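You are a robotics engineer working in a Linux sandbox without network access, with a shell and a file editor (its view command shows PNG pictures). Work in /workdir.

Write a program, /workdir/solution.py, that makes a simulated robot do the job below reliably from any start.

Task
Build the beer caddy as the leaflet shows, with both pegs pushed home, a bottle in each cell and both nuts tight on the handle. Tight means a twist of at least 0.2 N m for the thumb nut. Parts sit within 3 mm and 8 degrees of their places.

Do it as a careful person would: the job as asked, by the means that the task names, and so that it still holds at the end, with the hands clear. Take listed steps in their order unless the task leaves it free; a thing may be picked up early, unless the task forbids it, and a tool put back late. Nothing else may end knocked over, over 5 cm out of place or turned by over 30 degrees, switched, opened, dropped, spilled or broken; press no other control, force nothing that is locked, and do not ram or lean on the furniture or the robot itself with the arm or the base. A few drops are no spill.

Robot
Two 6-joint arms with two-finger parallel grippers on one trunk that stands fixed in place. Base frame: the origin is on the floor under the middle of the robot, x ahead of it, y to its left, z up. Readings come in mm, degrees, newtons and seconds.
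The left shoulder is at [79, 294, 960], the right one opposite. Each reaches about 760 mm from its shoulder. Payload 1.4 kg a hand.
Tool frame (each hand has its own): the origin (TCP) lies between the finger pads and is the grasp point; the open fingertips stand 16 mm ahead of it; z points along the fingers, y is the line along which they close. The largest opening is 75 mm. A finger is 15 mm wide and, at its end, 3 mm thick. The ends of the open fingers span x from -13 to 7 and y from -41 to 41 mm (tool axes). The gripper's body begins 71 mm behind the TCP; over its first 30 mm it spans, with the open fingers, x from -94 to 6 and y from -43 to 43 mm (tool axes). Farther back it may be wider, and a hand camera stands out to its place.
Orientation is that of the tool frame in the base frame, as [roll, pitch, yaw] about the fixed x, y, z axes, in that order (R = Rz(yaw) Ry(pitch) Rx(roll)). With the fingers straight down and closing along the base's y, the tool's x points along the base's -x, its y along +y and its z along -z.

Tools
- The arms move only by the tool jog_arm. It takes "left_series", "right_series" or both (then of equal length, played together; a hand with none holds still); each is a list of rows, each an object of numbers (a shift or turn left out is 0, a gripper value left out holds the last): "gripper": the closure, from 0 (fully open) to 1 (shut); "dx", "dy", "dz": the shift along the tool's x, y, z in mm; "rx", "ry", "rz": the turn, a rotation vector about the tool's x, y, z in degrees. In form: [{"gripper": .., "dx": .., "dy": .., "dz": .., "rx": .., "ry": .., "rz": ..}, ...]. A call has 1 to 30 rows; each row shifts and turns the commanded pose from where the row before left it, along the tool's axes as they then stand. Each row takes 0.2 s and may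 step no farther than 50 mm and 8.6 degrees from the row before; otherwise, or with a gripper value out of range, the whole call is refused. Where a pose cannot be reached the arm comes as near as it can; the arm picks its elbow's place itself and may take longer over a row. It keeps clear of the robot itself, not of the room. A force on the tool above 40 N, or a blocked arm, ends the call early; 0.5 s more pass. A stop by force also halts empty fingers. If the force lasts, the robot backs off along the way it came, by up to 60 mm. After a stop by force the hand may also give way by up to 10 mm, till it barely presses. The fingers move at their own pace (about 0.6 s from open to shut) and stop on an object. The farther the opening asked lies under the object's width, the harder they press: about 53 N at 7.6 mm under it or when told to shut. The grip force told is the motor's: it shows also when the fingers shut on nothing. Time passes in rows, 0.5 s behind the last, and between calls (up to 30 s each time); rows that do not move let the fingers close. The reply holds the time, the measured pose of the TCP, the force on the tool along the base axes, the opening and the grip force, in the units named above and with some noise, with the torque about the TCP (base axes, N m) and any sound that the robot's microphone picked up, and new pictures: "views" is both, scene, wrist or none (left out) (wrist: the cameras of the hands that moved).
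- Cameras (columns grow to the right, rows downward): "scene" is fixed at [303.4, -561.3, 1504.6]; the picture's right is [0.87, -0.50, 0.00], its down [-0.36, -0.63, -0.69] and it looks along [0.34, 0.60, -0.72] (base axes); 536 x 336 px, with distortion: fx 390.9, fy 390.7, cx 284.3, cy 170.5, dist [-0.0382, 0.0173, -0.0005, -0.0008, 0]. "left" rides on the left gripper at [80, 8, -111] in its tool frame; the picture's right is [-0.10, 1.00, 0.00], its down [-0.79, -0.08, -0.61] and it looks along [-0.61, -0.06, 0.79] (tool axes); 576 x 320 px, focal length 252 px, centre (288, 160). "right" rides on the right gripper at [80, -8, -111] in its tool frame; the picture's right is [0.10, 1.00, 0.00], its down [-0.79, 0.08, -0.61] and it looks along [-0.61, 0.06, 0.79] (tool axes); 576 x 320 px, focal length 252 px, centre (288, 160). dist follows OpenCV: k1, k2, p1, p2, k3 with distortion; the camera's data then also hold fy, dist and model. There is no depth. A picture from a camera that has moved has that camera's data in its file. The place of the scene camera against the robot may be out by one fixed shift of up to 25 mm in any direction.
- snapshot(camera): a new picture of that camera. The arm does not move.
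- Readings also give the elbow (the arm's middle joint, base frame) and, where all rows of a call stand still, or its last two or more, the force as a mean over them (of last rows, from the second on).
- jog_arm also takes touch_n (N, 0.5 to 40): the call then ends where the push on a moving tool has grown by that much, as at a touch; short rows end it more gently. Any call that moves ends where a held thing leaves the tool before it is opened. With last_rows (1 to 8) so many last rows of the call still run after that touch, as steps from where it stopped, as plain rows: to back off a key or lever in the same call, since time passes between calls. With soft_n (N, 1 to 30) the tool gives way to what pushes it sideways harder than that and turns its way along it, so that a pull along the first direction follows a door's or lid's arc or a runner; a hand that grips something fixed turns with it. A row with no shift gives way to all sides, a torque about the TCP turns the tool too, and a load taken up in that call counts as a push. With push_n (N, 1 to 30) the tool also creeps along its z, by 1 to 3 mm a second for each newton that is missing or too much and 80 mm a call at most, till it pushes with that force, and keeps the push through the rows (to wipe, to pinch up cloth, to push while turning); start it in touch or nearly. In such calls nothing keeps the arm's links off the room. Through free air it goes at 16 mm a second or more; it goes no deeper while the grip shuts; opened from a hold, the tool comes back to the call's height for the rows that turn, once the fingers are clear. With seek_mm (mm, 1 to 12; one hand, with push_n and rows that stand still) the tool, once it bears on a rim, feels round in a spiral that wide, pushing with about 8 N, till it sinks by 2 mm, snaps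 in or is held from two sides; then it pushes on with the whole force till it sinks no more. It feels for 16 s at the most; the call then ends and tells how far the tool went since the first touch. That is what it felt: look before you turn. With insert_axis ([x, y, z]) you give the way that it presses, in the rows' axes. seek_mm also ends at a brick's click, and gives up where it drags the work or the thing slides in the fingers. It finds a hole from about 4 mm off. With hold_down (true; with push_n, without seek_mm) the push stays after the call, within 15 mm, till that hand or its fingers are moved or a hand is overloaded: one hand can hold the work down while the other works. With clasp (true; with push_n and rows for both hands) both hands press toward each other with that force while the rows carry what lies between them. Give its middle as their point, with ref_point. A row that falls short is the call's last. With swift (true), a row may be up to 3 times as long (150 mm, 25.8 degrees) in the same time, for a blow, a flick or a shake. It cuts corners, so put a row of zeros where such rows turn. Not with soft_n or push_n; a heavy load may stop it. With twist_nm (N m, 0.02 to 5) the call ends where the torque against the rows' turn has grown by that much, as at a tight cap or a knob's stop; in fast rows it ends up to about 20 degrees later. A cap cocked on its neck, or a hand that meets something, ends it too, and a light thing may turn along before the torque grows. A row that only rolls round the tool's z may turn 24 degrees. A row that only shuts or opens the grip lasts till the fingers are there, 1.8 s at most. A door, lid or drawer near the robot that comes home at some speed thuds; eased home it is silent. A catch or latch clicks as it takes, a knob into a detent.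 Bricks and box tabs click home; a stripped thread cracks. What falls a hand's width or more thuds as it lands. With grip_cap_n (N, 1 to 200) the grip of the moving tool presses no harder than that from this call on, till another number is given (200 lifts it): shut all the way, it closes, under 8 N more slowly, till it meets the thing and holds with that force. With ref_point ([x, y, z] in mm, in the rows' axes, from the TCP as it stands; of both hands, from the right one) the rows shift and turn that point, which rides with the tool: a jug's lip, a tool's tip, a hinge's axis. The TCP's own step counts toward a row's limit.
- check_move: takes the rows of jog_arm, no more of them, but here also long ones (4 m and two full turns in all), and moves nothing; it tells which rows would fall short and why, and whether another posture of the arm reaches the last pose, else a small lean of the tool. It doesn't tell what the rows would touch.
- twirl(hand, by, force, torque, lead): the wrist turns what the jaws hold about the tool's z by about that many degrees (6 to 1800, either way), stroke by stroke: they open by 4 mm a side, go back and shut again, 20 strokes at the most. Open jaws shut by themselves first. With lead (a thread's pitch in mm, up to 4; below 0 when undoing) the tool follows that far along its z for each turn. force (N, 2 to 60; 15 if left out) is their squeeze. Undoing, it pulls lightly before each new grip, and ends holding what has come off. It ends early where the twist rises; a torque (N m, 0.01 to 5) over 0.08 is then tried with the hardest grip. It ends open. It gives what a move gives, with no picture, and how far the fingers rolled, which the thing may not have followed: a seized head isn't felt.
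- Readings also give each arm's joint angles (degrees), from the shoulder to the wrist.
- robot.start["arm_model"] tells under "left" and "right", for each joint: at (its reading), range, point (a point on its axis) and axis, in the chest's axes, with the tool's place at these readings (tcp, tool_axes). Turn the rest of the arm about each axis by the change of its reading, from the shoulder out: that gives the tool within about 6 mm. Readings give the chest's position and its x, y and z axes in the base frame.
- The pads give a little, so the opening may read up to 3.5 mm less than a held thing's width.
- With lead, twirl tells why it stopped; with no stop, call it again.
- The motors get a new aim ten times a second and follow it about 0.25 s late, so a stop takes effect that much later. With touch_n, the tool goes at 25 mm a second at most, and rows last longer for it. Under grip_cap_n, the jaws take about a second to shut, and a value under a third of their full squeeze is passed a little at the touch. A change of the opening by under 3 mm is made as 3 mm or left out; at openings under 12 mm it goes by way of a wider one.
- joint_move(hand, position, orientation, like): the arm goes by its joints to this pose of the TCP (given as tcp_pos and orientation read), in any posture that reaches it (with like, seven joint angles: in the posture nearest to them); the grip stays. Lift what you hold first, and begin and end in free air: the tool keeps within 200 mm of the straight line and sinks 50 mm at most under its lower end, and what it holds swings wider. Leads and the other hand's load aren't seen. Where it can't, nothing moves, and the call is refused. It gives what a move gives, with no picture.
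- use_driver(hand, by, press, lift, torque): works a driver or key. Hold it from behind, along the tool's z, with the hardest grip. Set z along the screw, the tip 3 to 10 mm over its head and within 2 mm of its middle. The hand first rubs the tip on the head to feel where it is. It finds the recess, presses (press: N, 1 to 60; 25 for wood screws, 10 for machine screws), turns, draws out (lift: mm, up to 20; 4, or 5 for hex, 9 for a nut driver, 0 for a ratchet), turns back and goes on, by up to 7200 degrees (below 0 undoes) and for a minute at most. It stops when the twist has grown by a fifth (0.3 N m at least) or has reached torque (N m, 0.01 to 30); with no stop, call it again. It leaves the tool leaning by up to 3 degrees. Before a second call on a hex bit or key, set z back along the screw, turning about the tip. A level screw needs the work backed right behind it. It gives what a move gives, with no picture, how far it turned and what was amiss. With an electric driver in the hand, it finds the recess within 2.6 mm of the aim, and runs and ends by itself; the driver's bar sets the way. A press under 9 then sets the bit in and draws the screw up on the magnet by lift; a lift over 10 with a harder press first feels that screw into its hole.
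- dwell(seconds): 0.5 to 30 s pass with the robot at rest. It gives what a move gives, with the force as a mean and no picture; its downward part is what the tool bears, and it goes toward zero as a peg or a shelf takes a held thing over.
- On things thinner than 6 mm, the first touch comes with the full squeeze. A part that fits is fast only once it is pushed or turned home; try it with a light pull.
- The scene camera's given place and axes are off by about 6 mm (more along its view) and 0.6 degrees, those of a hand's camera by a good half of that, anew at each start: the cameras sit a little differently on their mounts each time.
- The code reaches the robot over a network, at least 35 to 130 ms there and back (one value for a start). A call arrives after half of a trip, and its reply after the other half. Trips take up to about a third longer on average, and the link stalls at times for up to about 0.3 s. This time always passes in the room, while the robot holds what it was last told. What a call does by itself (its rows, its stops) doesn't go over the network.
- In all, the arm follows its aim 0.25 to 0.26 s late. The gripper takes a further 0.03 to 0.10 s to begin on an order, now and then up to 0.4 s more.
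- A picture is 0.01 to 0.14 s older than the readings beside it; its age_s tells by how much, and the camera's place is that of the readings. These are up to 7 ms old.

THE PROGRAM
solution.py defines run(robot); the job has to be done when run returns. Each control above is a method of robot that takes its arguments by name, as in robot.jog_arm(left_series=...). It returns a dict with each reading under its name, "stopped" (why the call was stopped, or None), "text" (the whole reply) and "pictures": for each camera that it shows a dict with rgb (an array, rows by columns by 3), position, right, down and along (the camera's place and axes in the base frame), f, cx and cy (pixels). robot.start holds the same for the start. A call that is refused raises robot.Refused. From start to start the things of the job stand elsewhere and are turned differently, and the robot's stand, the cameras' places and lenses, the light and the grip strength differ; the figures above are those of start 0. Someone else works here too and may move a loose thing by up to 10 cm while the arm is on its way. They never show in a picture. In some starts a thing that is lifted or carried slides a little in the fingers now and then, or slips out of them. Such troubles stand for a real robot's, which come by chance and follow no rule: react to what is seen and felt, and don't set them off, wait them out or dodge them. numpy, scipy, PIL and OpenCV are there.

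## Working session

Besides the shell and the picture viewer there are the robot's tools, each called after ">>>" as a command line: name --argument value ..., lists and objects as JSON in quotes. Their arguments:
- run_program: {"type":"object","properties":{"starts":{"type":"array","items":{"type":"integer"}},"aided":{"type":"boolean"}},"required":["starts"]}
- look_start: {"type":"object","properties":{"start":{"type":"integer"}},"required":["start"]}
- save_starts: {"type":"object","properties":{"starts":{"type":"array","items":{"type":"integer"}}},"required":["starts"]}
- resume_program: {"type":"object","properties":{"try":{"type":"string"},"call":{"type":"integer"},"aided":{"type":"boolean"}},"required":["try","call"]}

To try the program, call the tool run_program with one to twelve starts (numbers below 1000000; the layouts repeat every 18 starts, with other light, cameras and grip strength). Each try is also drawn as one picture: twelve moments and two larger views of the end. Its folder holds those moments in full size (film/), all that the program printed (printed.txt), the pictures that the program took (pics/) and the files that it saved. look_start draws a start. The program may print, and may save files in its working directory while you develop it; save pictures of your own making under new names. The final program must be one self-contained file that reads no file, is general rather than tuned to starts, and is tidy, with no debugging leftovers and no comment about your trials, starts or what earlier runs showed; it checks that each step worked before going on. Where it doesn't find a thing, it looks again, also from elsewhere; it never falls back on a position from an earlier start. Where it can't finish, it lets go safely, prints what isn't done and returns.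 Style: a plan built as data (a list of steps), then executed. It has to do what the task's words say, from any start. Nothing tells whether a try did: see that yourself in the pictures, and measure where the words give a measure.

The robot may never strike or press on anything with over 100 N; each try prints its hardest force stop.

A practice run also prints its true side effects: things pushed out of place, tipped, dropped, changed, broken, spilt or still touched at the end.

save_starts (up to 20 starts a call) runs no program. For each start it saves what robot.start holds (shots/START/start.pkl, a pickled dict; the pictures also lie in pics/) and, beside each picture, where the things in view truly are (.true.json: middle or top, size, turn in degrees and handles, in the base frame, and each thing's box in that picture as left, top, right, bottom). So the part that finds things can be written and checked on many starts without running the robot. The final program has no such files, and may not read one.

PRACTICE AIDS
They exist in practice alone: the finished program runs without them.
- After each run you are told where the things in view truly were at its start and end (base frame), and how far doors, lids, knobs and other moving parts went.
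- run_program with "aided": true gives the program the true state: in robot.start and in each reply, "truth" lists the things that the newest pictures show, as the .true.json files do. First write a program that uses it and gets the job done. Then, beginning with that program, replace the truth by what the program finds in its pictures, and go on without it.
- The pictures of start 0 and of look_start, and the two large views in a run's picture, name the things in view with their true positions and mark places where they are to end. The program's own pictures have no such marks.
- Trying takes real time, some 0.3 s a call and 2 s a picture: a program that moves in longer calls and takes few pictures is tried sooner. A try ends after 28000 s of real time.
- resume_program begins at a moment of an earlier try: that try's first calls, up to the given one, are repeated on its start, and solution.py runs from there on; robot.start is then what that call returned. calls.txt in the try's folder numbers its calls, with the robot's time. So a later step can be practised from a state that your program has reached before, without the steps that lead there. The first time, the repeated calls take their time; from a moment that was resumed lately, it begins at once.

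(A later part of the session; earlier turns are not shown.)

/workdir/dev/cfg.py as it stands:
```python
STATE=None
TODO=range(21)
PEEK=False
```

```bash
cd /workdir && cat dev/log.py; cat res.sh lg.sh sh.py tr.py; for s in 1 4; do echo == $s; W=150 ./lg.sh 028_start$s | grep -v look | tail -70; done
```

```text
import pickle,time,sys,os,traceback
np.set_printoptions(precision=2,suppress=True,linewidth=200)
LOGF=open('log.txt','w')
def log(*a): print(*a,file=LOGF,flush=True)
class Proxy:
    def __init__(s,r,n=0): s.r=r; s.n=n; s.start=r.start; s.Refused=r.Refused; s.t=r.start.get('time',0); s.last={}
    def __getattr__(s,k):
        f=getattr(s.r,k)
        def g(**kw):
            out=f(**kw); s.n+=1; s.t=out.get('time',s.t); s.last=out
            if out.get('stopped'): log('   STOP',s.n,out['stopped'])
            for l in out['text'].split('\n'):
                if l.strip() and l.split(':')[0] not in out and k!='snapshot': log('   TEXT',s.n,l[:300])
            for key in out:
                if not re.match(r'(left|right)_|chest|time|text|taken|stopped|pictures|(left|right) joints allow',key): log('   NOTE',s.n,key,out[key])
            return out
        return g
def _draw(w,hand,view,s=1.5):
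    things,bodies=w.bodies(hand)
    E=Edges(view,w.pose(w.camera[hand]),bodies,list(range(len(things))))
    im=cv2.resize(view.rgb[:,:,::-1].copy(),None,fx=s,fy=s,interpolation=cv2.INTER_CUBIC)
    if len(E.pixel):
        E.measure(3); ch=np.arange(len(E.pixel)); wt=E.nearest(ch,ch*0.,0.9)[1]
        for p,x in zip(E.pixel,wt):
            cv2.circle(im,tuple(np.round(((p+0.5)*s-0.5)*8).astype(int)),7,(0,0,255) if x<0.3 else (0,255,0),-1,cv2.LINE_AA,3)
    return np.ascontiguousarray(im[::-1,::-1])
CALLS=[]
def _dump(o,f):
    import pickle
    class P(pickle.Pickler):
        def persistent_id(s,x):
            if isinstance(x,Shape): return ('S',[k for k,v in SHAPES.items() if v is x][0])
            if isinstance(x,Proxy): return ('R',)
            if isinstance(x,type) and globals().get(x.__name__) is x and x.__module__==Thing.__module__: return ('C',x.__name__)
    with open(f,'wb') as h: P(h).dump(o)
def _load(f,robot=None):
    class U(pickle.Unpickler):
        def persistent_load(s,p): return SHAPES[p[1]] if p[0]=='S' else robot if p[0]=='R' else globals()[p[1]]
    return U(open(f,'rb')).load()
def save(b,name=''):
    r=b.arms.robot; b.arms.reply={k:v for k,v in b.arms.reply.items() if k!='pictures'}
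    _dump((b,r.n),f's{r.n:04d}.pkl'); log(f'== state {r.n} t={r.t} {name}')
def _wrap(cls,name,show):
    f=getattr(cls,name)
    def g(s,*a,**k):
        r=(s.arms if hasattr(s,'arms') else s).robot; log(f'[{r.n} {r.t:.0f}s] {name}',show(*a,**k)); return f(s,*a,**k)
    setattr(cls,name,g)
_look=Bench.look
def look(s,hand,watched=(),view=None):
    view=view or s.arms.picture(hand); r=s.arms.robot; t=time.process_time()
    _dump((s.world,hand,view.rgb,view.f,list(watched)),f'w{r.n:04d}.pkl') if not os.path.exists(f'w{r.n:04d}.pkl') and not (len(watched) and watched[0].kind=='nut' and watched[0].seat) else 0
    sc=_look(s,hand,watched,view)
    log(f'   look {r.n} {hand} {time.process_time()-t:.1f}s',' '.join(f'{t.kind[:6]}:{a:.2f}/{o:.0f}' for t,(a,o) in sc.items() if o>4 and (a<0.6 or t in watched or t.parent in s.world.tool.values())),'| missing',*[m.members[-1][0] for m in missing(s.world)])
    cv2.imwrite(f'o{r.n:04d}.jpg',_draw(s.world,hand,view),[1,88]); return sc
Bench.look=look
_send=Arms.send
def send(s,aims,opening=None,**o):
    before=dict(s.world.joints); out=_send(s,aims,opening,**o)
    CALLS.append(dict(n=s.robot.n,aims=aims,before=before,after=dict(s.world.joints),opening=opening,held={h:getattr(s.world.held(h),'kind',None) for h in HANDS},reply={k:v for k,v in s.reply.items() if k not in('pictures','text')}))
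    return out
Arms.send=send
_follow=Arms.follow
def follow(s,hand,way,opening=None,free=True):
    _follow(s,hand,way,opening,free); CALLS[-1].update(way=list(way),free=free,hand=hand)
    d,t=difference(tool_at(hand,way[-1]),tool_at(hand,s.world.joints[hand]))
    if norm(d)>3.5 or norm(t)>1: log(f'      move {s.robot.n} {hand} rows {len(way)} err',d.round(1),t.round(1),'F',s.force(hand),'w',s.world.opening[hand])
Arms.follow=follow
_wrap(Bench,'grasp',lambda m:(m.hand,m.thing.kind,m.take.pose[:3,3].round(),round(m.cost,1)))
_wrap(Bench,'set_down',lambda m:(m.give.pose[:3,3].round(),round(yaw_of(m.give.pose))))
_wrap(Bench,'slide',lambda m:(m.give.pose[-1][:3,3].round(),round(yaw_of(m.give.pose[-1]))))
_wrap(Bench,'rest',lambda h:h)
def finish(b):
    pickle.dump(CALLS,open('calls.pkl','wb')); save(b,'end')
    for t in b.world.things:
        P=b.world.pose(t); log(t.kind,P[:3,3].round(1),round(yaw_of(P),1),round(tilt_of(P),1))
_wrap(Fitter,'fit',lambda h,t,s:(h,s.kind))
_wrap(Fitter,'leave',lambda h,t,w:(h,t.kind))
def rel(s,thing,way):
    P=s.on_floor(thing); togo=way.togo(P); Q=way.pose(togo); d=apply(P,way.lead)-apply(Q,way.lead); t=difference(Q,P)[1]
    sd=np.sqrt(np.diag(s.world.doubt(thing,s.floor,apply(s.world.pose(thing),way.lead))))
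    return f'togo {togo:.1f} off {d.round(1)} turn {t.round(1)} sd {sd.round(2)}'
_press=Fitter.press
def press(s,hand,thing,way,steps):
    out=_press(s,hand,thing,way,steps)
    log(f'      press {s.arms.robot.n} rows {len(steps)} goal {steps[-1][0]:.1f} f {norm(steps[-1][3]):.1f} ->',rel(s,thing,way).split(' sd')[0],'F',s.arms.force(hand))
    if os.environ.get('PEEK',PEEK): s.look(other(hand),[thing]); log('        seen',rel(s,thing,way))
    return out
PEEK=False
Fitter.press=press
_lead=Fitter.lead_in
def lead_in(s,hand,thing,way):
    log('   lead_in',way.signs,rel(s,thing,way)); return _lead(s,hand,thing,way)
Fitter.lead_in=lead_in
_watch=Fitter.watch
def watch(s,hand,thing,way,*a,**k):
    log('   before watch',rel(s,thing,way)); e=_watch(s,hand,thing,way,*a,**k); log('   after watch',rel(s,thing,way)); return e
Fitter.watch=watch
_carry=Builder.carry_out
def carry_out(s,step,seats):
    i=[k for k,x in enumerate(PLAN) if x is step][0]
    def action(b,seats):
        try: step.action(b,seats)
        except Exception as e:
            log('TROUBLE',i,repr(e),'>'.join(f.name for f in traceback.extract_tb(e.__traceback__)[1:] if f.name!='g')); save(b,'trouble %d'%i); raise
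    ok=_carry(s,step._replace(action=action,title='%d'%i),seats); save(s,'step %d %s'%(i,ok)); return ok
Builder.carry_out=carry_out
_recover=Builder.recover
def recover(s,kind=None):
    log('recover',kind)
    try: _recover(s,kind)
    except Exception as e: log('TROUBLE in recover',repr(e),'>'.join(f.name for f in traceback.extract_tb(e.__traceback__)[1:] if f.name!='g')); raise
Builder.recover=recover
#!/bin/bash
# res.sh state.pkl|- "[todo]" [peek] [driver]
S="\"/workdir/$1\""; [ "$1" = - ] && S=None
printf 'STATE=%s\nTODO=%s\nPEEK=%s\n' "$S" "$2" "${3:-False}" > dev/cfg.py; python build.py log cfg ${4:-e2}
#!/bin/bash
# lg.sh run [from-pattern]
sed -n "/${2:-.}/,/== state .* end/p" runs/$1/log.txt | grep -vE "^\s+(\^|~|File|self\.|return|raise|corners|\(b\.add|r=\(s\.arms)|^$|Traceback|During handling" | sed -E 's/np\.float64//g; s/array//g; s/ \| missing$//; s/ +/ /g' | cut -c1-${W:-170}
from tr import *
import sys
d=sys.argv[1]; ns=eval(sys.argv[2]); cols=int(sys.argv[3]) if len(sys.argv)>3 else 3
size={1:(864,480),2:(864,480),3:(576,320),4:(432,240)}[cols]
ims=[]
for n in ns:
    im=cv2.resize(cv2.imread(f'runs/{d}/o{n:04d}.jpg'),size,interpolation=cv2.INTER_AREA); cv2.putText(im,str(n),(4,18),0,0.6,(0,255,255),2); ims.append(im)
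sheet(ims,cols,'v/a.png')
from core import *
import json,glob,pickle
np.set_printoptions(precision=2,suppress=True,linewidth=200)
NAME={'caddy floor':'floor','locking peg':'peg','side slat':'slat','handle bar':'handle','stubby bottle':'bottle','thumb nut':'nut'}
def truth(s):
    out={}
    for f in glob.glob(f'/workdir/shots/{s%18}/pics/*.true.json'):
        for t in json.load(open(f))['things']: out[(t['name'],tuple(t['centre']))]=t
    res=[]
    for t in out.values():
        n=NAME.get(t['name'],t['name']); c=np.array(t['centre'],float); z=t['foot_top_z'][0]
        res.append((n,flat(c[0],c[1],z if n!='peg' else 749,t['yaw'])))
        if n=='forked divider': res+=[('slat rack',flat(c[0]-52,c[1],740)),('board rack',flat(c[0]+131,c[1]+20,740))]
        if n=='notched divider': res.append(('divider stand',flat(c[0],c[1],740)))
    return res
def draw(w,hand,view,s=1.5,only=None):
    things,bodies=w.bodies(hand)
    E=Edges(view,w.pose(w.camera[hand]),bodies,[i for i,t in enumerate(things) if only is None or t in only])
    im=cv2.resize(view.rgb[:,:,::-1].copy(),None,fx=s,fy=s,interpolation=cv2.INTER_CUBIC)
    if len(E.pixel):
        E.measure(3); ch=np.arange(len(E.pixel)); wt=E.nearest(ch,ch*0.,0.9)[1]
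        for p,x in zip(E.pixel,wt):
            cv2.circle(im,tuple(np.round(((p+0.5)*s-0.5)*8).astype(int)),7,(0,0,255) if x<0.3 else (0,255,0),-1,cv2.LINE_AA,3)
    return np.ascontiguousarray(im[::-1,::-1])
def sheet(ims,cols,out):
    ims=list(ims)
    while len(ims)%cols: ims.append(ims[0]*0)
    cv2.imwrite(out,np.vstack([np.hstack(ims[j:j+cols]) for j in range(0,len(ims),cols)]))
def align(w,tr):
    A=frame()
    for lim in(70,70,40,20,10):
        pr=[]
        for t in w.things:
            P=A@w.pose(t); c=[(norm(T[:3,3]-P[:3,3]),i) for i,(n,T) in enumerate(tr) if n==t.kind]
            if c and min(c)[0]<lim: pr.append((w.pose(t)[:2,3],tr[min(c)[1]][1][:2,3]))
        if len(pr)<2: break
        a,b=np.array(pr).transpose(1,0,2); da,db=a-a.mean(0),b-b.mean(0)
        ang=np.degrees(np.arctan2((da[:,0]*db[:,1]-da[:,1]*db[:,0]).sum(),(da*db).sum()))
        A=flat(*b.mean(0),0,ang)@flat(*-a.mean(0),0)
    return A
def compare(w,tr):
    out=[];left=list(tr); A=align(w,tr); worst=0
    for t in w.things:
        P=A@w.pose(t); c=[(norm(T[:3,3]-P[:3,3]),i) for i,(n,T) in enumerate(left) if n==t.kind]
        if not c: out.append(f'EXTRA {t.kind} {P[:3,3].round()}'); continue
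        d,i=min(c)
        if d>15: out.append(f'FALSE {t.kind} {P[:3,3].round()} d={d:.0f}')
        else: n,T=left.pop(i); worst=max(worst,d)
    return out+['worst %.1f'%worst,'MISSING '+' '.join(n for n,T in left if n not in('slat','end board','forked divider','board rack','notched divider'))]
def plot(series,title='',size=(420,300),line=False):
    """series: list of (x,y[,colour])"""
    W,H=size; im=np.full((H,W,3),255,np.uint8); xs=np.concatenate([s[0] for s in series]); ys=np.concatenate([s[1] for s in series])
    x0,x1,y0,y1=xs.min(),xs.max()+1e-9,ys.min(),ys.max()+1e-9
    P=lambda x,y:(int(40+(x-x0)/(x1-x0)*(W-50)),int(H-20-(y-y0)/(y1-y0)*(H-45)))
    if x0<0<x1: cv2.line(im,P(0,y0),P(0,y1),(200,200,200))
    if y0<0<y1: cv2.line(im,P(x0,0),P(x1,0),(200,200,200))
    for k,s in enumerate(series):
        c=[(200,0,0),(0,0,220),(0,150,0),(0,0,0),(200,0,200),(0,160,200)][k%6]; pts=[P(x,y) for x,y in zip(s[0],s[1])]
        for p in pts: cv2.circle(im,p,2,c,-1)
        if line: cv2.polylines(im,[np.array(pts)],False,c)
    for t,p in((title,(45,14)),('%.3g'%y1,(0,30)),('%.3g'%y0,(0,H-22)),('%.3g'%x0,(35,H-4)),('%.3g'%x1,(W-45,H-4))): cv2.putText(im,t,p,0,0.42,(0,0,0))
    return im
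def load(f,robot=None):
    import core
    class U(pickle.Unpickler):
        def persistent_load(s,p): return SHAPES[p[1]] if p[0]=='S' else robot if p[0]=='R' else getattr(core,p[1])
    return U(open(f,'rb')).load()
def loadview(f):
    w,hand,rgb,fl,watched=load(f); return w,hand,View(dict(rgb=rgb,f=fl,cx=288,cy=160)),watched
== 1
 check peg right 0 0 [1. 0. 0.]
 check peg left 0.029054952092260604 29.34162259343772 [1. 0. 0.]
 check peg right 0.009426213900469993 20.48463420199487 [1. 0. 0.]
 check peg left 0.010782867701683976 31.84953941824314 [1. 0. 0.]
 check peg right 0.015322281968436113 8.899259014585368 [1. 0. 0.]
TROUBLE 6 Changed('the peg is not seen at its place') push_pegs>check
== state 477 t=909.7 trouble 6
recover push
 check peg left 0.022821738817529684 17.602035208167607 [1. 0. 0.]
 check peg right 0 0 [1. 0. 0.]
 check peg left 0.008114757524322497 41.05926256389869 [1. 0. 0.]
 move 509 right rows 23 err [-2.8 -2.4 -1.2] [-0.7 0.8 0.1] F [ 0.6 0.5 -0.3] w 0.0
 check peg right 0.01420514610390156 19.93720427054591 [1. 0. 0.]
 check peg left 0.00732019965679921 42.96274101968805 [1. 0. 0.]
 check peg right 0.015443008231876408 25.62593094437898 [1. 0. 0.]
TROUBLE 6 Changed('the peg is not seen at its place') push_pegs>check
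== state 514 t=973.6 trouble 6
recover push
 check peg left 0.021412500051646702 18.342384957418524 [1. 0. 0.]
 check peg right 0 0 [1. 0. 0.]
 check peg left 0.011420657665926526 46.688430034900165 [1. 0. 0.]
 check peg right 0.011913450779566286 36.10153173711924 [1. 0. 0.]
 check peg left 0.006820271322098807 32.78117027050097 [1. 0. 0.]
 check peg right 0.009800048895902504 24.527558255218654 [1. 0. 0.]
TROUBLE 6 Changed('the peg is not seen at its place') push_pegs>check
== state 554 t=1041.3 trouble 6
recover None
 check peg left 0.02023181567367646 18.96653202260127 [1. 0. 0.]
 check peg right 0 0 [1. 0. 0.]
 check peg left 0.036912913041322555 25.01851843295732 [1. 0. 0.]
 check peg right 0.014859817282339812 26.831462038645387 [1. 0. 0.]
 check peg left 0.10386536088434362 37.75419818621219 [1. 0. 0.]
 check peg right 0.012335531062721613 38.0488565096145 [1. 0. 0.]
TROUBLE 6 Changed('the peg is not seen at its place') push_pegs>check
== state 588 t=1100.4 trouble 6
recover push
 check peg left 0.02828357812307019 18.35722085985142 [1. 0. 0.]
 check peg right 0 0 [1. 0. 0.]
 check peg left 0.007212741492767509 33.02638078118284 [1. 0. 0.]
 check peg right 0 0 [1. 0. 0.]
 check peg left 0.007965442678967146 33.102421170158706 [1. 0. 0.]
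 check peg right 0 0 [1. 0. 0.]
TROUBLE 6 Changed('the peg is not seen at its place') push_pegs>check
== state 627 t=1158.8 trouble 6
== state 627 t=1158.8 step 6 False
recover None
[629 1159s] rest left
recover None
[634 1167s] rest right
 move 635 right rows 17 err [-2.2 2.6 2. ] [ 0.3 -0.1 0. ] F [1.7 0.3 0.2] w 0.0
== state 636 t=1172.5 end
slat rack [466.8 312.9 740.3] -1.1 0.2
slat [414.6 314.1 744. ] -91.1 0.2
slat [466.7 313. 744.1] -91.1 0.1
forked divider [518.9 312.1 744.4] -91.0 0.2
board rack [650.3 327.8 740.8] -0.9 0.3
end board [378.5 168.3 744.1] -49.4 0.1
end board [464.3 67.9 744. ] 130.5 0.1
bottle [ 595.2 -220.3 739.9] 1.0 0.1
bottle [684.2 212.4 740.2] -16.8 0.1
bottle [615.5 436.2 740.3] 17.4 0.0
peg [476.1 54.1 754.8] 131.0 1.5
peg [365.8 182.8 753.9] -49.5 0.2
floor [421.1 118.2 739.9] 130.5 0.2
divider stand [ 459.6 -213.2 739.9] -1.1 0.1
notched divider [ 460. -213.7 743.9] -1.2 0.1
bottle [ 686.3 -114.8 739.9] -2.4 0.1
handle [484. 455.4 740. ] 18.8 0.0
nut [453.5 -92.7 739.6] 29.4 0.0
nut [401.7 -66.7 740. ] -0.1 0.0
== 4
 NOTE 455 stops so far 6
 NOTE 456 stops so far 6
 NOTE 457 stops so far 6
 NOTE 458 stops so far 6
 NOTE 459 stops so far 6
 NOTE 460 stops so far 6
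 NOTE 461 stops so far 6
 STOP 462 stopped in row 3 (left hand): the arm was blocked; the commanded pose is now the measured one
 NOTE 462 stops so far 7
TROUBLE 6 Stopped('an arm was stopped: stopped in row 3 (left hand): the arm was blocked; the commanded pose is now the measured one') push_pegs>push>
== state 462 t=809.3 trouble 6
recover push
 NOTE 463 stops so far 7
 move 463 left rows 6 err [-4.1 5.4 -1.1] [ 0.2 0.5 -0.2] F [-0.2 -0.9 -1.1] w 0.0
 NOTE 465 stops so far 7
 NOTE 467 stops so far 7
 NOTE 469 stops so far 7
 NOTE 470 stops so far 7
 NOTE 472 stops so far 7
 NOTE 474 stops so far 7
 NOTE 476 stops so far 7
 NOTE 477 stops so far 7
 NOTE 478 stops so far 7
 NOTE 479 stops so far 7
 NOTE 480 stops so far 7
 NOTE 481 stops so far 7
 NOTE 482 stops so far 7
 NOTE 483 stops so far 7
 NOTE 484 stops so far 7
 NOTE 485 stops so far 7
 NOTE 486 stops so far 7
 NOTE 487 stops so far 7
 STOP 488 stopped in row 3 (left hand): the arm was blocked (hand on something outside); the commanded pose is now the measured one
 NOTE 488 stops so far 8
TROUBLE 6 Stopped('an arm was stopped: stopped in row 3 (left hand): the arm was blocked (hand on something outside); the commanded pose is now the me
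== state 488 t=843.6 trouble 6
== state 488 t=843.6 step 6 False
recover None
 NOTE 489 stops so far 8
 move 489 left rows 6 err [-3.7 3.3 -0.1] [0.3 0.4 0.3] F [-0.4 -0.9 -0.1] w 0.0
 NOTE 491 stops so far 8
 move 491 right rows 3 err [ 5.6 -0.9 2.1] [-0. -1.1 -0.2] F [ 2.4 0.3 -0.4] w 0.0
[492 848s] rest left
 NOTE 493 stops so far 8
 move 493 left rows 13 err [-16.3 7.9 -9. ] [-1.3 1.4 -0.1] F [-0.2 0.3 -1.5] w 0.0
recover None
 NOTE 496 stops so far 8
[497 853s] rest right
 NOTE 498 stops so far 8
 move 498 right rows 15 err [ 6.8 -10.8 5.9] [-0.8 0.7 -1.1] F [ 1.3 1.2 -0.2] w 0.0
== state 499 t=857.4 end
slat rack [371.1 315.4 740. ] -0.6 0.2
slat [319. 316. 743.7] -90.6 0.1
slat [371. 315.4 743.8] -90.6 0.1
forked divider [423.3 315. 744. ] -90.7 0.2
board rack [554.5 331.6 740.6] -0.6 0.3
end board [358.8 58.1 744. ] -61.5 0.2
end board [422. -56.3 743.9] 118.6 0.3
floor [390.3 1. 740. ] 118.6 0.1
bottle [577.1 192.9 740. ] -12.5 0.0
bottle [627.7 107.1 740. ] 0.1 0.0
peg [338.9 94.4 752.1] -61.4 2.5
nut [346.7 439.1 740. ] 25.2 0.0
nut [ 444.8 -161.2 739.9] 0.1 0.1
divider stand [ 368.9 -210.4 739.9] -0.3 0.1
notched divider [ 368.6 -210.5 743.5] -0.6 0.2
handle [ 274.8 -223.9 740.1] 90.1 0.0
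bottle [563.9 -6.7 740.1] 36.3 0.0
bottle [ 658.5 -189.4 740. ] 7.4 0.0
peg [440.8 -90.6 752.6] 118.7 2.4
```

```bash
cd /workdir && sed -i 's/Traceback|During handling/Traceback|During handling|stops so far/' lg.sh && for s in 1 7; do echo == $s; W=170 ./lg.sh 028_start$s | grep -v look | sed -n '/step 2 True/,/step 5\|trouble 5/p' | head -75; done
```

```text
== 1
== state 101 t=201.0 step 2 True
[101 201s] grasp ('left', 'bottle', ([ 599., -100., 740.]), (2.2))
[101 201s] rest right
 move 112 left rows 6 err [-1.2 1.3 -5.7] [ 0.3 0.5 -0. ] F [-0.5 0.6 -6.1] w 28.3
[113 224s] set_down (([685., 223., 740.]), -8)
[121 243s] grasp ('left', 'bottle', ([ 410., -110., 740.]), (2.1))
 move 122 left rows 26 err [ 1.1 -0.6 3.9] [-0.8 -0.4 -0. ] F [-0.9 0.4 -0.2] w 50.4
 move 128 left rows 6 err [-0.7 0.6 -3.8] [0.5 0.4 0.1] F [-0.4 0.7 -5. ] w 28.1
[129 262s] set_down (([617., 450., 740.]), 16)
 move 133 left rows 4 err [ 1.7 -1.5 3.1] [ 0.1 -0.4 -0.2] F [ 0.8 1. -3.9] w 28.1
[137 280s] grasp ('right', 'peg', ([455., 13., 749.]), (1.9))
[145 292s] fit ('right', 'peg')
 move 146 right rows 25 err [-2.3 -2.7 -3.2] [-0.1 0.5 -0. ] F [-1.2 -0.2 0.3] w 20.8
 before watch togo 60.6 off [ 0. 2.9 -2. ] turn [ 0.7 -0.1 -0.1] sd [1.96 1.35 1.97 0.72 2. 0.4 ]
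 after watch togo 56.9 off [ 0. 4. -0.6] turn [ 2. -0.3 0.6] sd [0.35 0.22 0.21 0.26 0.62 0.29]
 lead_in [1 1 1] togo 38.5 off [ 0. -0.6 1.1] turn [-0.1 -0. 0.1] sd [0.57 0.51 0.51 0.27 0.63 0.3 ]
 press 157 rows 4 goal 34.5 f 0.5 -> togo 34.7 off [ 0. -0.6 0.9] turn [0. 0. 0.1] F [-1. -1.5 0.2]
 press 158 rows 5 goal 26.7 f 0.5 -> togo 33.9 off [ 0. -0.6 0.3] turn [ 0. 0.8 -0.8] F [-1.4 -3.6 0.4]
 press 159 rows 22 goal 31.9 f 1.3 -> togo 33.6 off [ 0. -1.9 1. ] turn [-0.5 0.6 -0.3] F [ 1.7 -1.3 -0.8]
 press 160 rows 22 goal 31.6 f 1.6 -> togo 33.6 off [ 0. -1.7 1.2] turn [-0.2 0.6 -0.4] F [ 3.3 -0.3 -1.4]
 press 161 rows 22 goal 31.6 f 1.9 -> togo 19.8 off [ 0. -1. 2.9] turn [-0.1 -1.4 1.3] F [ 2.1 0.4 -0.6]
[162 332s] leave ('right', 'peg')
 check peg left 0.5680727925970641 13.080971007522999 [-1.36 0.32 -0.5 ]
 check peg right 0.7212455179308718 35.122438606567854 [-3.61 -0.52 -1.92]
== state 166 t=335.1 step 3 True
 move 174 left rows 36 err [ 1.3 -1.1 -3.3] [-0.2 0.1 0.2] F [-3.3 0. -1.5] w 50.2
[175 368s] grasp ('left', 'nut', ([452., 202., 740.]), (3.2))
[183 411s] set_down (([407., -60., 739.]), -47)
[183 411s] rest right
 move 189 left rows 4 err [ 2.6 -0.3 2.7] [-0.3 -0.4 -0. ] F [ 0.3 -0.1 0. ] w 24.6
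[193 431s] grasp ('right', 'nut', ([375., 62., 740.]), (2.4))
[193 431s] rest left
[203 454s] set_down (([459., -90., 739.]), 30)
[210 467s] slide (([480., 97., 740.]), -167)
[210 467s] grasp ('left', 'end board', ([528., 160., 744.]), (1.4))
 move 220 left rows 40 err [9.3 0. 0.1] [-0.1 -1.5 0.8] F [-2.4 1. -0.6] w 11.5
[223 492s] slide (([442., 107., 740.]), 132)
[223 492s] grasp ('right', 'end board', ([434., 76., 744.]), (1.4))
[223 492s] rest left
 move 228 right rows 5 err [ 1.5 -0. -3.6] [-0.2 -0.1 0.1] F [ 0.3 -0.6 -0.4] w 30.0
 move 232 right rows 24 err [ 1. -3.3 1.2] [-0.9 -0.2 0.3] F [-0.6 -3. 1.5] w 11.5
== state 235 t=515.4 step 4 True
[235 515s] grasp ('right', 'peg', ([513., -95., 749.]), (3.6))
 move 244 right rows 5 err [3.3 1.4 4.4] [ 0.3 -0.8 -0. ] F [1.4 0.8 0.3] w 35.9
TROUBLE 5 Changed('the fingers shut to 17.0 mm instead of holding the peg') add>fetch>park>take>grasp
== state 244 t=530.4 trouble 5
== 7
== state 99 t=184.9 step 2 True
[99 185s] grasp ('left', 'peg', ([261., -64., 749.]), (2.4))
[99 185s] rest right
 move 111 left rows 6 err [-0.4 2.9 -3.4] [0.5 0.3 0.1] F [-0.5 -0.6 -0.3] w 20.9
[112 215s] set_down (([307., -57., 748.]), -142)
 move 117 left rows 4 err [ 1.1 -0.1 3.3] [-0.4 -0.3 -0. ] F [-1.8 -0.2 2.7] w 20.9
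 move 119 left rows 3 err [-1.9 2.8 -2.4] [ 0.4 0.4 -0.1] F [ 1.3 -0.6 -0.7] w 35.8
[120 229s] grasp ('left', 'bottle', ([510., -45., 740.]), (1.7))
 move 121 left rows 15 err [-2.2 0.7 -4.5] [ 0.4 0.8 -0.1] F [-1.7 0.7 -0.1] w 49.9
[128 246s] set_down (([575., 129., 740.]), -18)
 move 129 left rows 21 err [-1.4 1.8 -3.6] [0.3 0.6 0.4] F [-2.2 0.3 -5.1] w 28.1
[135 258s] grasp ('right', 'peg', ([310., -58., 748.]), (1.9))
[143 271s] fit ('right', 'peg')
[143 271s] rest left
 before watch togo 56.3 off [ 0. -0.4 0.8] turn [-0.3 0. 0.1] sd [2.05 2.02 2.13 1.49 1.57 0.41]
 after watch togo 62.6 off [ 0. 1.9 -0.8] turn [0.9 0.3 0.5] sd [0.24 0.38 0.26 0.49 0.54 0.3 ]
 lead_in [1 1 1] togo 38.9 off [ 0. -0.1 0.7] turn [-0.2 -0. -0. ] sd [0.34 0.41 0.35 0.32 0.35 0.27]
 press 156 rows 4 goal 34.9 f 0.5 -> togo 34.5 off [ 0. 1.3 -0.4] turn [0.4 0.1 0.1] F [2.2 0.1 0.9]
 press 157 rows 5 goal 26.5 f 0.5 -> togo 23.4 off [0. 0.4 0.7] turn [ 0.1 -0.3 0.3] F [ 1.3 1.4 -0.5]
[158 294s] leave ('right', 'peg')
 move 160 right rows 4 err [ 1.5 -0.9 4.4] [-0.2 -0.4 -0.2] F [ 2.2 2.6 -0.7] w 35.8
 check peg left 0 0 [0. 0. 0.]
 check peg right 0.6888646741981006 39.81769932124223 [-0.09 -0.01 -1.89]
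== state 162 t=297.1 step 3 True
[162 297s] grasp ('left', 'nut', ([347., 30., 740.]), (2.6))
[162 297s] rest right
[173 349s] set_down (([335., -18., 739.]), -50)
[181 367s] slide (([423., 139., 740.]), -161)
[181 367s] grasp ('left', 'end board', ([333., 208., 744.]), (1.3))
 move 189 left rows 48 err [0.5 6.1 1. ] [0.7 0.1 1.7] F [-1.8 1.1 -1.3] w 11.5
[192 394s] slide (([380., 158., 740.]), 133)
[192 394s] grasp ('right', 'end board', ([367., 120., 744.]), (1.3))
[192 394s] rest left
 move 202 right rows 32 err [-2.4 0.7 2.8] [-0.5 -0.2 1.5] F [-0.5 -3.3 0.1] w 11.5
== state 205 t=418.7 step 4 True
[205 419s] grasp ('right', 'peg', ([267., 55., 749.]), (3.3))
[205 419s] rest left
TROUBLE 5 Changed('the fingers shut to 17.0 mm instead of holding the peg') add>fetch>park>take>grasp
== state 214 t=432.1 trouble 5
```

```bash
cd /workdir && cat src/p2_shapes.py | sed -n 60,207p
```

```text
        return self

    def turned(self, profile, axis, material, rims=()):
        """A round piece from (level, radius) pairs; rims are the indices of its sharp circles."""
        for (z0, r0), (z1, r1) in zip(profile, profile[1:]):
            ends = [lift(ring(r0), axis, z0), lift(ring(r1), axis, z1)]
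            self.solids.append(solid(np.vstack(ends), material))
            self.rounds.append((axis, z0, r0, z1, r1))
        for level, radius in (profile[i] for i in rims):
            self.outline(lift(ring(radius * 1.005, 20), axis, level))
        return self

    def inside(self, points):
        hit = np.zeros(points.shape[:-1], bool)
        for piece in self.solids:
            hit |= (points @ piece.normals.T <= piece.offsets).all(-1)
        return hit

    def finish(self):
        """Spreads points along the edges, leaving out seams between the solids."""
        self.corners = np.vstack([piece.corners for piece in self.solids])
        points, tangents, labels = [np.zeros((0, 3))], [np.zeros((0, 3))], [np.zeros(0, int)]
        for label, (a, b) in enumerate(self.lines):
            count = max(1, round(norm(b - a) / self.spacing))
            points.append(a + np.outer((np.arange(count) + 0.5) / count, b - a))
            tangents.append(np.tile(unit(b - a), (count, 1)))
            labels.append(np.full(count, label))
        points, tangents, labels = np.vstack(points), np.vstack(tangents), np.concatenate(labels)
        across = unit(np.cross(tangents, [0.31, 0.53, 0.79]))
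        around = ring(0.4, 16) @ np.stack([across, np.cross(tangents, across)], axis=1)
        filled = self.inside(points[:, None] + around).sum(1)
        mouths = np.zeros(len(points), bool)
        for piece in self.solids:
            if piece.material == HOLE:
                mouths |= (points @ piece.normals.T <= piece.offsets + 0.1).all(1)
        keep = mouths | ((filled != 8) & (filled < 15))
        self.points, self.tangents, self.labels = points[keep], tangents[keep], labels[keep]
        return self

    def edge_points(self, eye):
        """Edge points, their directions and their edges' numbers, as seen from a point."""
        points, tangents, labels = [self.points], [self.tangents], [self.labels]
        for number, (axis, z0, r0, z1, r1) in enumerate(self.rounds):
            seen, slope = np.delete(eye, axis), (r1 - r0) / (z1 - z0)
            cosine = (r0 + slope * (eye[axis] - z0)) / max(norm(seen), 1e-6)
            if abs(cosine) >= 1:
                continue
            count = max(1, round((z1 - z0) / self.spacing))
            for way in (0, 1):
                angle = np.arctan2(seen[1], seen[0]) + (2 * way - 1) * np.arccos(cosine)
                out = np.array([[np.cos(angle), np.sin(angle)]])
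                a, b = lift(r0 * out, axis, z0)[0], lift(r1 * out, axis, z1)[0]
                points.append(a + np.outer((np.arange(count) + 0.5) / count, b - a))
                tangents.append(np.tile(unit(b - a), (count, 1)))
                labels.append(np.full(count, len(self.lines) + 2 * number + way))
        return np.vstack(points), np.vstack(tangents), np.concatenate(labels)


def span(size, middle=0.0):
    return middle - size / 2, middle + size / 2


def floor_shape():
    shape = Shape().box(span(184), span(160), (0, 24), PALE)
    for end in (-1, 1):
        shape.hole(rectangle(*span(12.8, 66 * end), *span(80.8)), 2, 24)
        shape.hole(ring(4.25, 12, (0, 14)), 0, 92 * end)
    return shape.hole(rectangle(*span(6.8), *span(120.4)), 2, 24)


def board_shape():
    shape = Shape().box(span(12), span(80), (0, 20), PALE).box((-6, 1), span(156), (20, 104), PALE)
    for across in ((-78, -69.2), (-60, 60), (69.2, 78)):
        shape.box((1, 6), across, (20, 104), PALE)
    shape.prism([(-52, 104), (52, 104), (15, 205), (-15, 205)], 0, -6, 6, PALE)
    return shape.turned([(205, 3), (237, 3)], 2, STEEL)


def divider_shape(whole, cut):
    shape = Shape().box(span(119), span(6), whole, BROWN)
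    return shape.box((-59.5, -3.5), span(6), cut, BROWN).box((3.5, 59.5), span(6), cut, BROWN)


def handle_shape():
    shape = Shape().box(span(168), span(26), (0, 16), BROWN)
    return shape.hole(ring(3.7, 12, (-66, 0)), 2, 16).hole(ring(3.7, 12, (66, 0)), 2, 16)


def bottle_shape():
    shape = Shape().turned([(0, 27), (40, 27)], 2, GLASS, [1]).turned([(40, 27), (80, 27)], 2, UNKNOWN, [1])
    shape.turned([(80, 27), (100, 27), (120, 19.3), (140, 11.7), (158, 11.7)], 2, GLASS)
    return shape.turned([(158, 15), (168, 15)], 2, BRASS, [0, 1])


FINGER_TIP = np.array([(5.5, .1, 15.7), (5.5, 2.9, 15.7), (-5.4, .1, 15.7), (-5.4, 2, 15.7), (-17.3, .1, 2.6)])


def finger_shape(way):
    """A finger, with its pad in the plane y = 0; way tells on which side of it the finger lies."""
    shape, mirror = Shape(4), np.array([1, way, 1])
    tip = FINGER_TIP * mirror
    knee = np.array([(6.1, 7.4, -11.7), (6.1, 1.6, -11.7), (-29.1, .6, -11.7), (-29.1, 5, -11.7)]) * mirror
    root = np.array([(7.4, 22.7, -52), (7.4, 4, -52), (-46.4, 1.8, -31), (-71, 4, -52), (-71, 20, -52)]) * mirror
    shape.solids += [solid(np.vstack([tip, knee]), ROBOT), solid(np.vstack([knee, root]), ROBOT)]
    shape.lines += [(tip[1], knee[0]), (knee[0], root[0]), (tip[0], tip[1]), (tip[0], tip[2]),
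                    (tip[2], tip[4]), (tip[4], knee[2]), (knee[2], root[2])]
    return shape.box((-92, 7.5), sorted((4 * way, 24 * way)), (-70, -52), ROBOT, edges=False)


def hand_shape(side):
    shape = Shape().box((-94, 7), span(90), (-101, -70), ROBOT, edges=False)
    shape.box((-20, 7), sorted((0, 45 * side)), (-76, -62), ROBOT, edges=False)
    return shape.box((-74, -14), span(60), (-195, -101), ROBOT, edges=False)


def camera_shape(side):
    shape = Shape().box((74, 104), span(30, 8 * side), (-136, -106), ROBOT, edges=False)
    return shape.box((-14, 74), span(14, 4 * side), (-128, -112), ROBOT, edges=False)


SHAPES = {name: shape.finish() for name, shape in {
    "floor": floor_shape(),
    "end board": board_shape(),
    "peg": Shape(3).box((-30, -8), span(18), span(18), BROWN).turned(
        [(-8, 3.9), (26, 3.9), (30, 2.4)], 0, BROWN, [2]),
    "slat": Shape().box(span(129), span(8), (0, 72), GREEN),
    "notched divider": divider_shape((0, 40), (40, 72)),
    "forked divider": divider_shape((32, 64), (0, 32)),
    "bottle": bottle_shape(),
    "handle": handle_shape(),
    "nut": Shape(3).turned([(0, 7.8), (4, 7.8)], 2, BRASS, [0]).turned(
        [(4, 12.5), (14, 12.5)], 2, BRASS, [0, 1]).hole(ring(3.4), 2, 14),
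    "board rack": Shape().box(span(104), span(100), (0, 23.6), PALE),
    "slat rack": Shape().box(span(124), span(146), (0, 13.8), PALE),
    "divider stand": Shape().box(span(133.5), span(27.5), (0, 13.8), PALE),
    "turning space": Shape().prism(ring(135, 16), 2, 0, 100, PALE, edges=False),
    "finger +": finger_shape(1), "finger -": finger_shape(-1),
    "left hand": hand_shape(1), "right hand": hand_shape(-1),
    "left camera": camera_shape(1), "right camera": camera_shape(-1),
    "link": Shape().box(span(310), span(70), span(70), ROBOT, edges=False),
    "wrist": Shape().prism(ring(31, 12, (37, 0)), 2, -30, 90, ROBOT, edges=False).prism(
        [(-67, -20), (-37, -30), (37, 30), (37, 90), (3, 90), (-67, 20)], 1, -32, 32, ROBOT, edges=False),
}.items()}


def gripper_bodies(hand, opening):
    return [(SHAPES["finger +"], frame((0, opening / 2, 0))), (SHAPES["finger -"], frame((0, -opening / 2, 0))),
            (SHAPES[hand + " hand"], frame()), (SHAPES[hand + " camera"], frame())]
```

```bash
cd /workdir && ls runs/028_start1 | grep '^o' | tr '\n' ' ' | cut -c1-900; ls runs/028_start1 | grep -v '^[ows][0-9]'; grep look runs/028_start1/log.txt | awk '$2>=160 && $2<=260' | cut -c1-150
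```

```text
o0000.jpg o0002.jpg o0004.jpg o0007.jpg o0009.jpg o0010.jpg o0011.jpg o0013.jpg o0015.jpg o0021.jpg o0024.jpg o0029.jpg o0031.jpg o0033.jpg o0039.jpg o0041.jpg o0043.jpg o0047.jpg o0049.jpg o0051.jpg o0053.jpg o0055.jpg o0057.jpg o0068.jpg o0071.jpg o0072.jpg o0074.jpg o0076.jpg o0082.jpg o0084.jpg o0086.jpg o0088.jpg o0090.jpg o0097.jpg o0100.jpg o0101.jpg o0103.jpg o0105.jpg o0107.jpg o0113.jpg o0116.jpg o0121.jpg o0123.jpg o0125.jpg o0129.jpg o0132.jpg o0137.jpg o0139.jpg o0141.jpg o0145.jpg o0147.jpg o0149.jpg o0151.jpg o0153.jpg o0162.jpg o0165.jpg o0166.jpg o0169.jpg o0172.jpg o0175.jpg o0177.jpg o0179.jpg o0183.jpg o0185.jpg o0188.jpg o0193.jpg o0195.jpg o0197.jpg o0199.jpg o0203.jpg o0205.jpg o0210.jpg o0212.jpg o0214.jpg o0223.jpg o0225.jpg o0227.jpg o0229.jpg o0235.jpg o0237.jpg o0239.jpg o0245.jpg o0246.jpg o0248.jpg o0250.jpg o0256.jpg o0257.jpg o0259.jpg o0261.jpg o0268.jpg 
calls.pkl
calls.txt
film
film.png
log.txt
pics
printed.txt
solution.py
   look 162 left 0.2s  | missing nut
   look 165 left 0.1s peg:0.57/13 | missing nut
   look 166 right 0.2s peg:0.72/35 | missing nut
   look 169 left 0.1s  | missing nut
   look 172 left 0.1s slat:0.46/11 forked:0.54/50 | missing nut
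   look 175 left 0.2s slat:0.50/55 bottle:0.37/13 | missing
   look 177 left 0.1s nut:0.73/29 | missing
   look 179 left 0.1s end bo:0.56/27 nut:0.67/29 | missing
   look 183 left 0.1s board :0.58/4 nut:0.78/32 | missing
   look 185 right 0.1s  | missing
   look 188 left 0.1s nut:0.86/33 | missing
   look 193 left 0.1s nut:0.67/35 | missing
   look 195 left 0.1s end bo:0.55/11 | missing
   look 197 right 0.3s nut:0.83/29 | missing
   look 199 right 0.1s nut:0.75/33 | missing
   look 203 right 0.1s nut:0.66/32 | missing
   look 205 right 0.3s nut:0.66/32 peg:0.58/25 | missing
   look 210 right 0.1s end bo:0.36/9 divide:0.60/15 nut:0.88/35 | missing
   look 212 left 0.1s end bo:0.72/54 | missing
   look 214 left 0.1s end bo:0.79/97 | missing
   look 223 left 0.1s peg:0.55/14 | missing
   look 225 left 0.1s peg:0.13/11 | missing
   look 227 right 0.3s slat r:0.17/15 slat:0.50/27 slat:0.43/27 forked:0.56/18 end bo:0.45/92 end bo:0.74/86 | missing
   look 229 right 0.1s end bo:0.80/109 | missing
   look 235 right 0.1s  | missing
   look 237 right 0.1s peg:0.76/52 | missing
   look 239 right 0.1s end bo:0.48/28 peg:0.76/66 | missing
   look 245 left 0.1s peg:0.05/13 floor:0.51/29 | missing
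   look 246 right 0.1s  | missing
   look 248 right 0.1s peg:0.77/54 | missing
   look 250 right 0.1s end bo:0.52/28 peg:0.69/60 | missing
   look 256 left 0.1s peg:0.05/13 floor:0.54/29 | missing
   look 257 right 0.1s  | missing
   look 259 right 0.1s peg:0.77/55 | missing
```

```bash
cd /workdir && OMP_NUM_THREADS=1 python sh.py 028_start1 "[165,166,205,214,223,225]" 2
```

```text
(no output)
```

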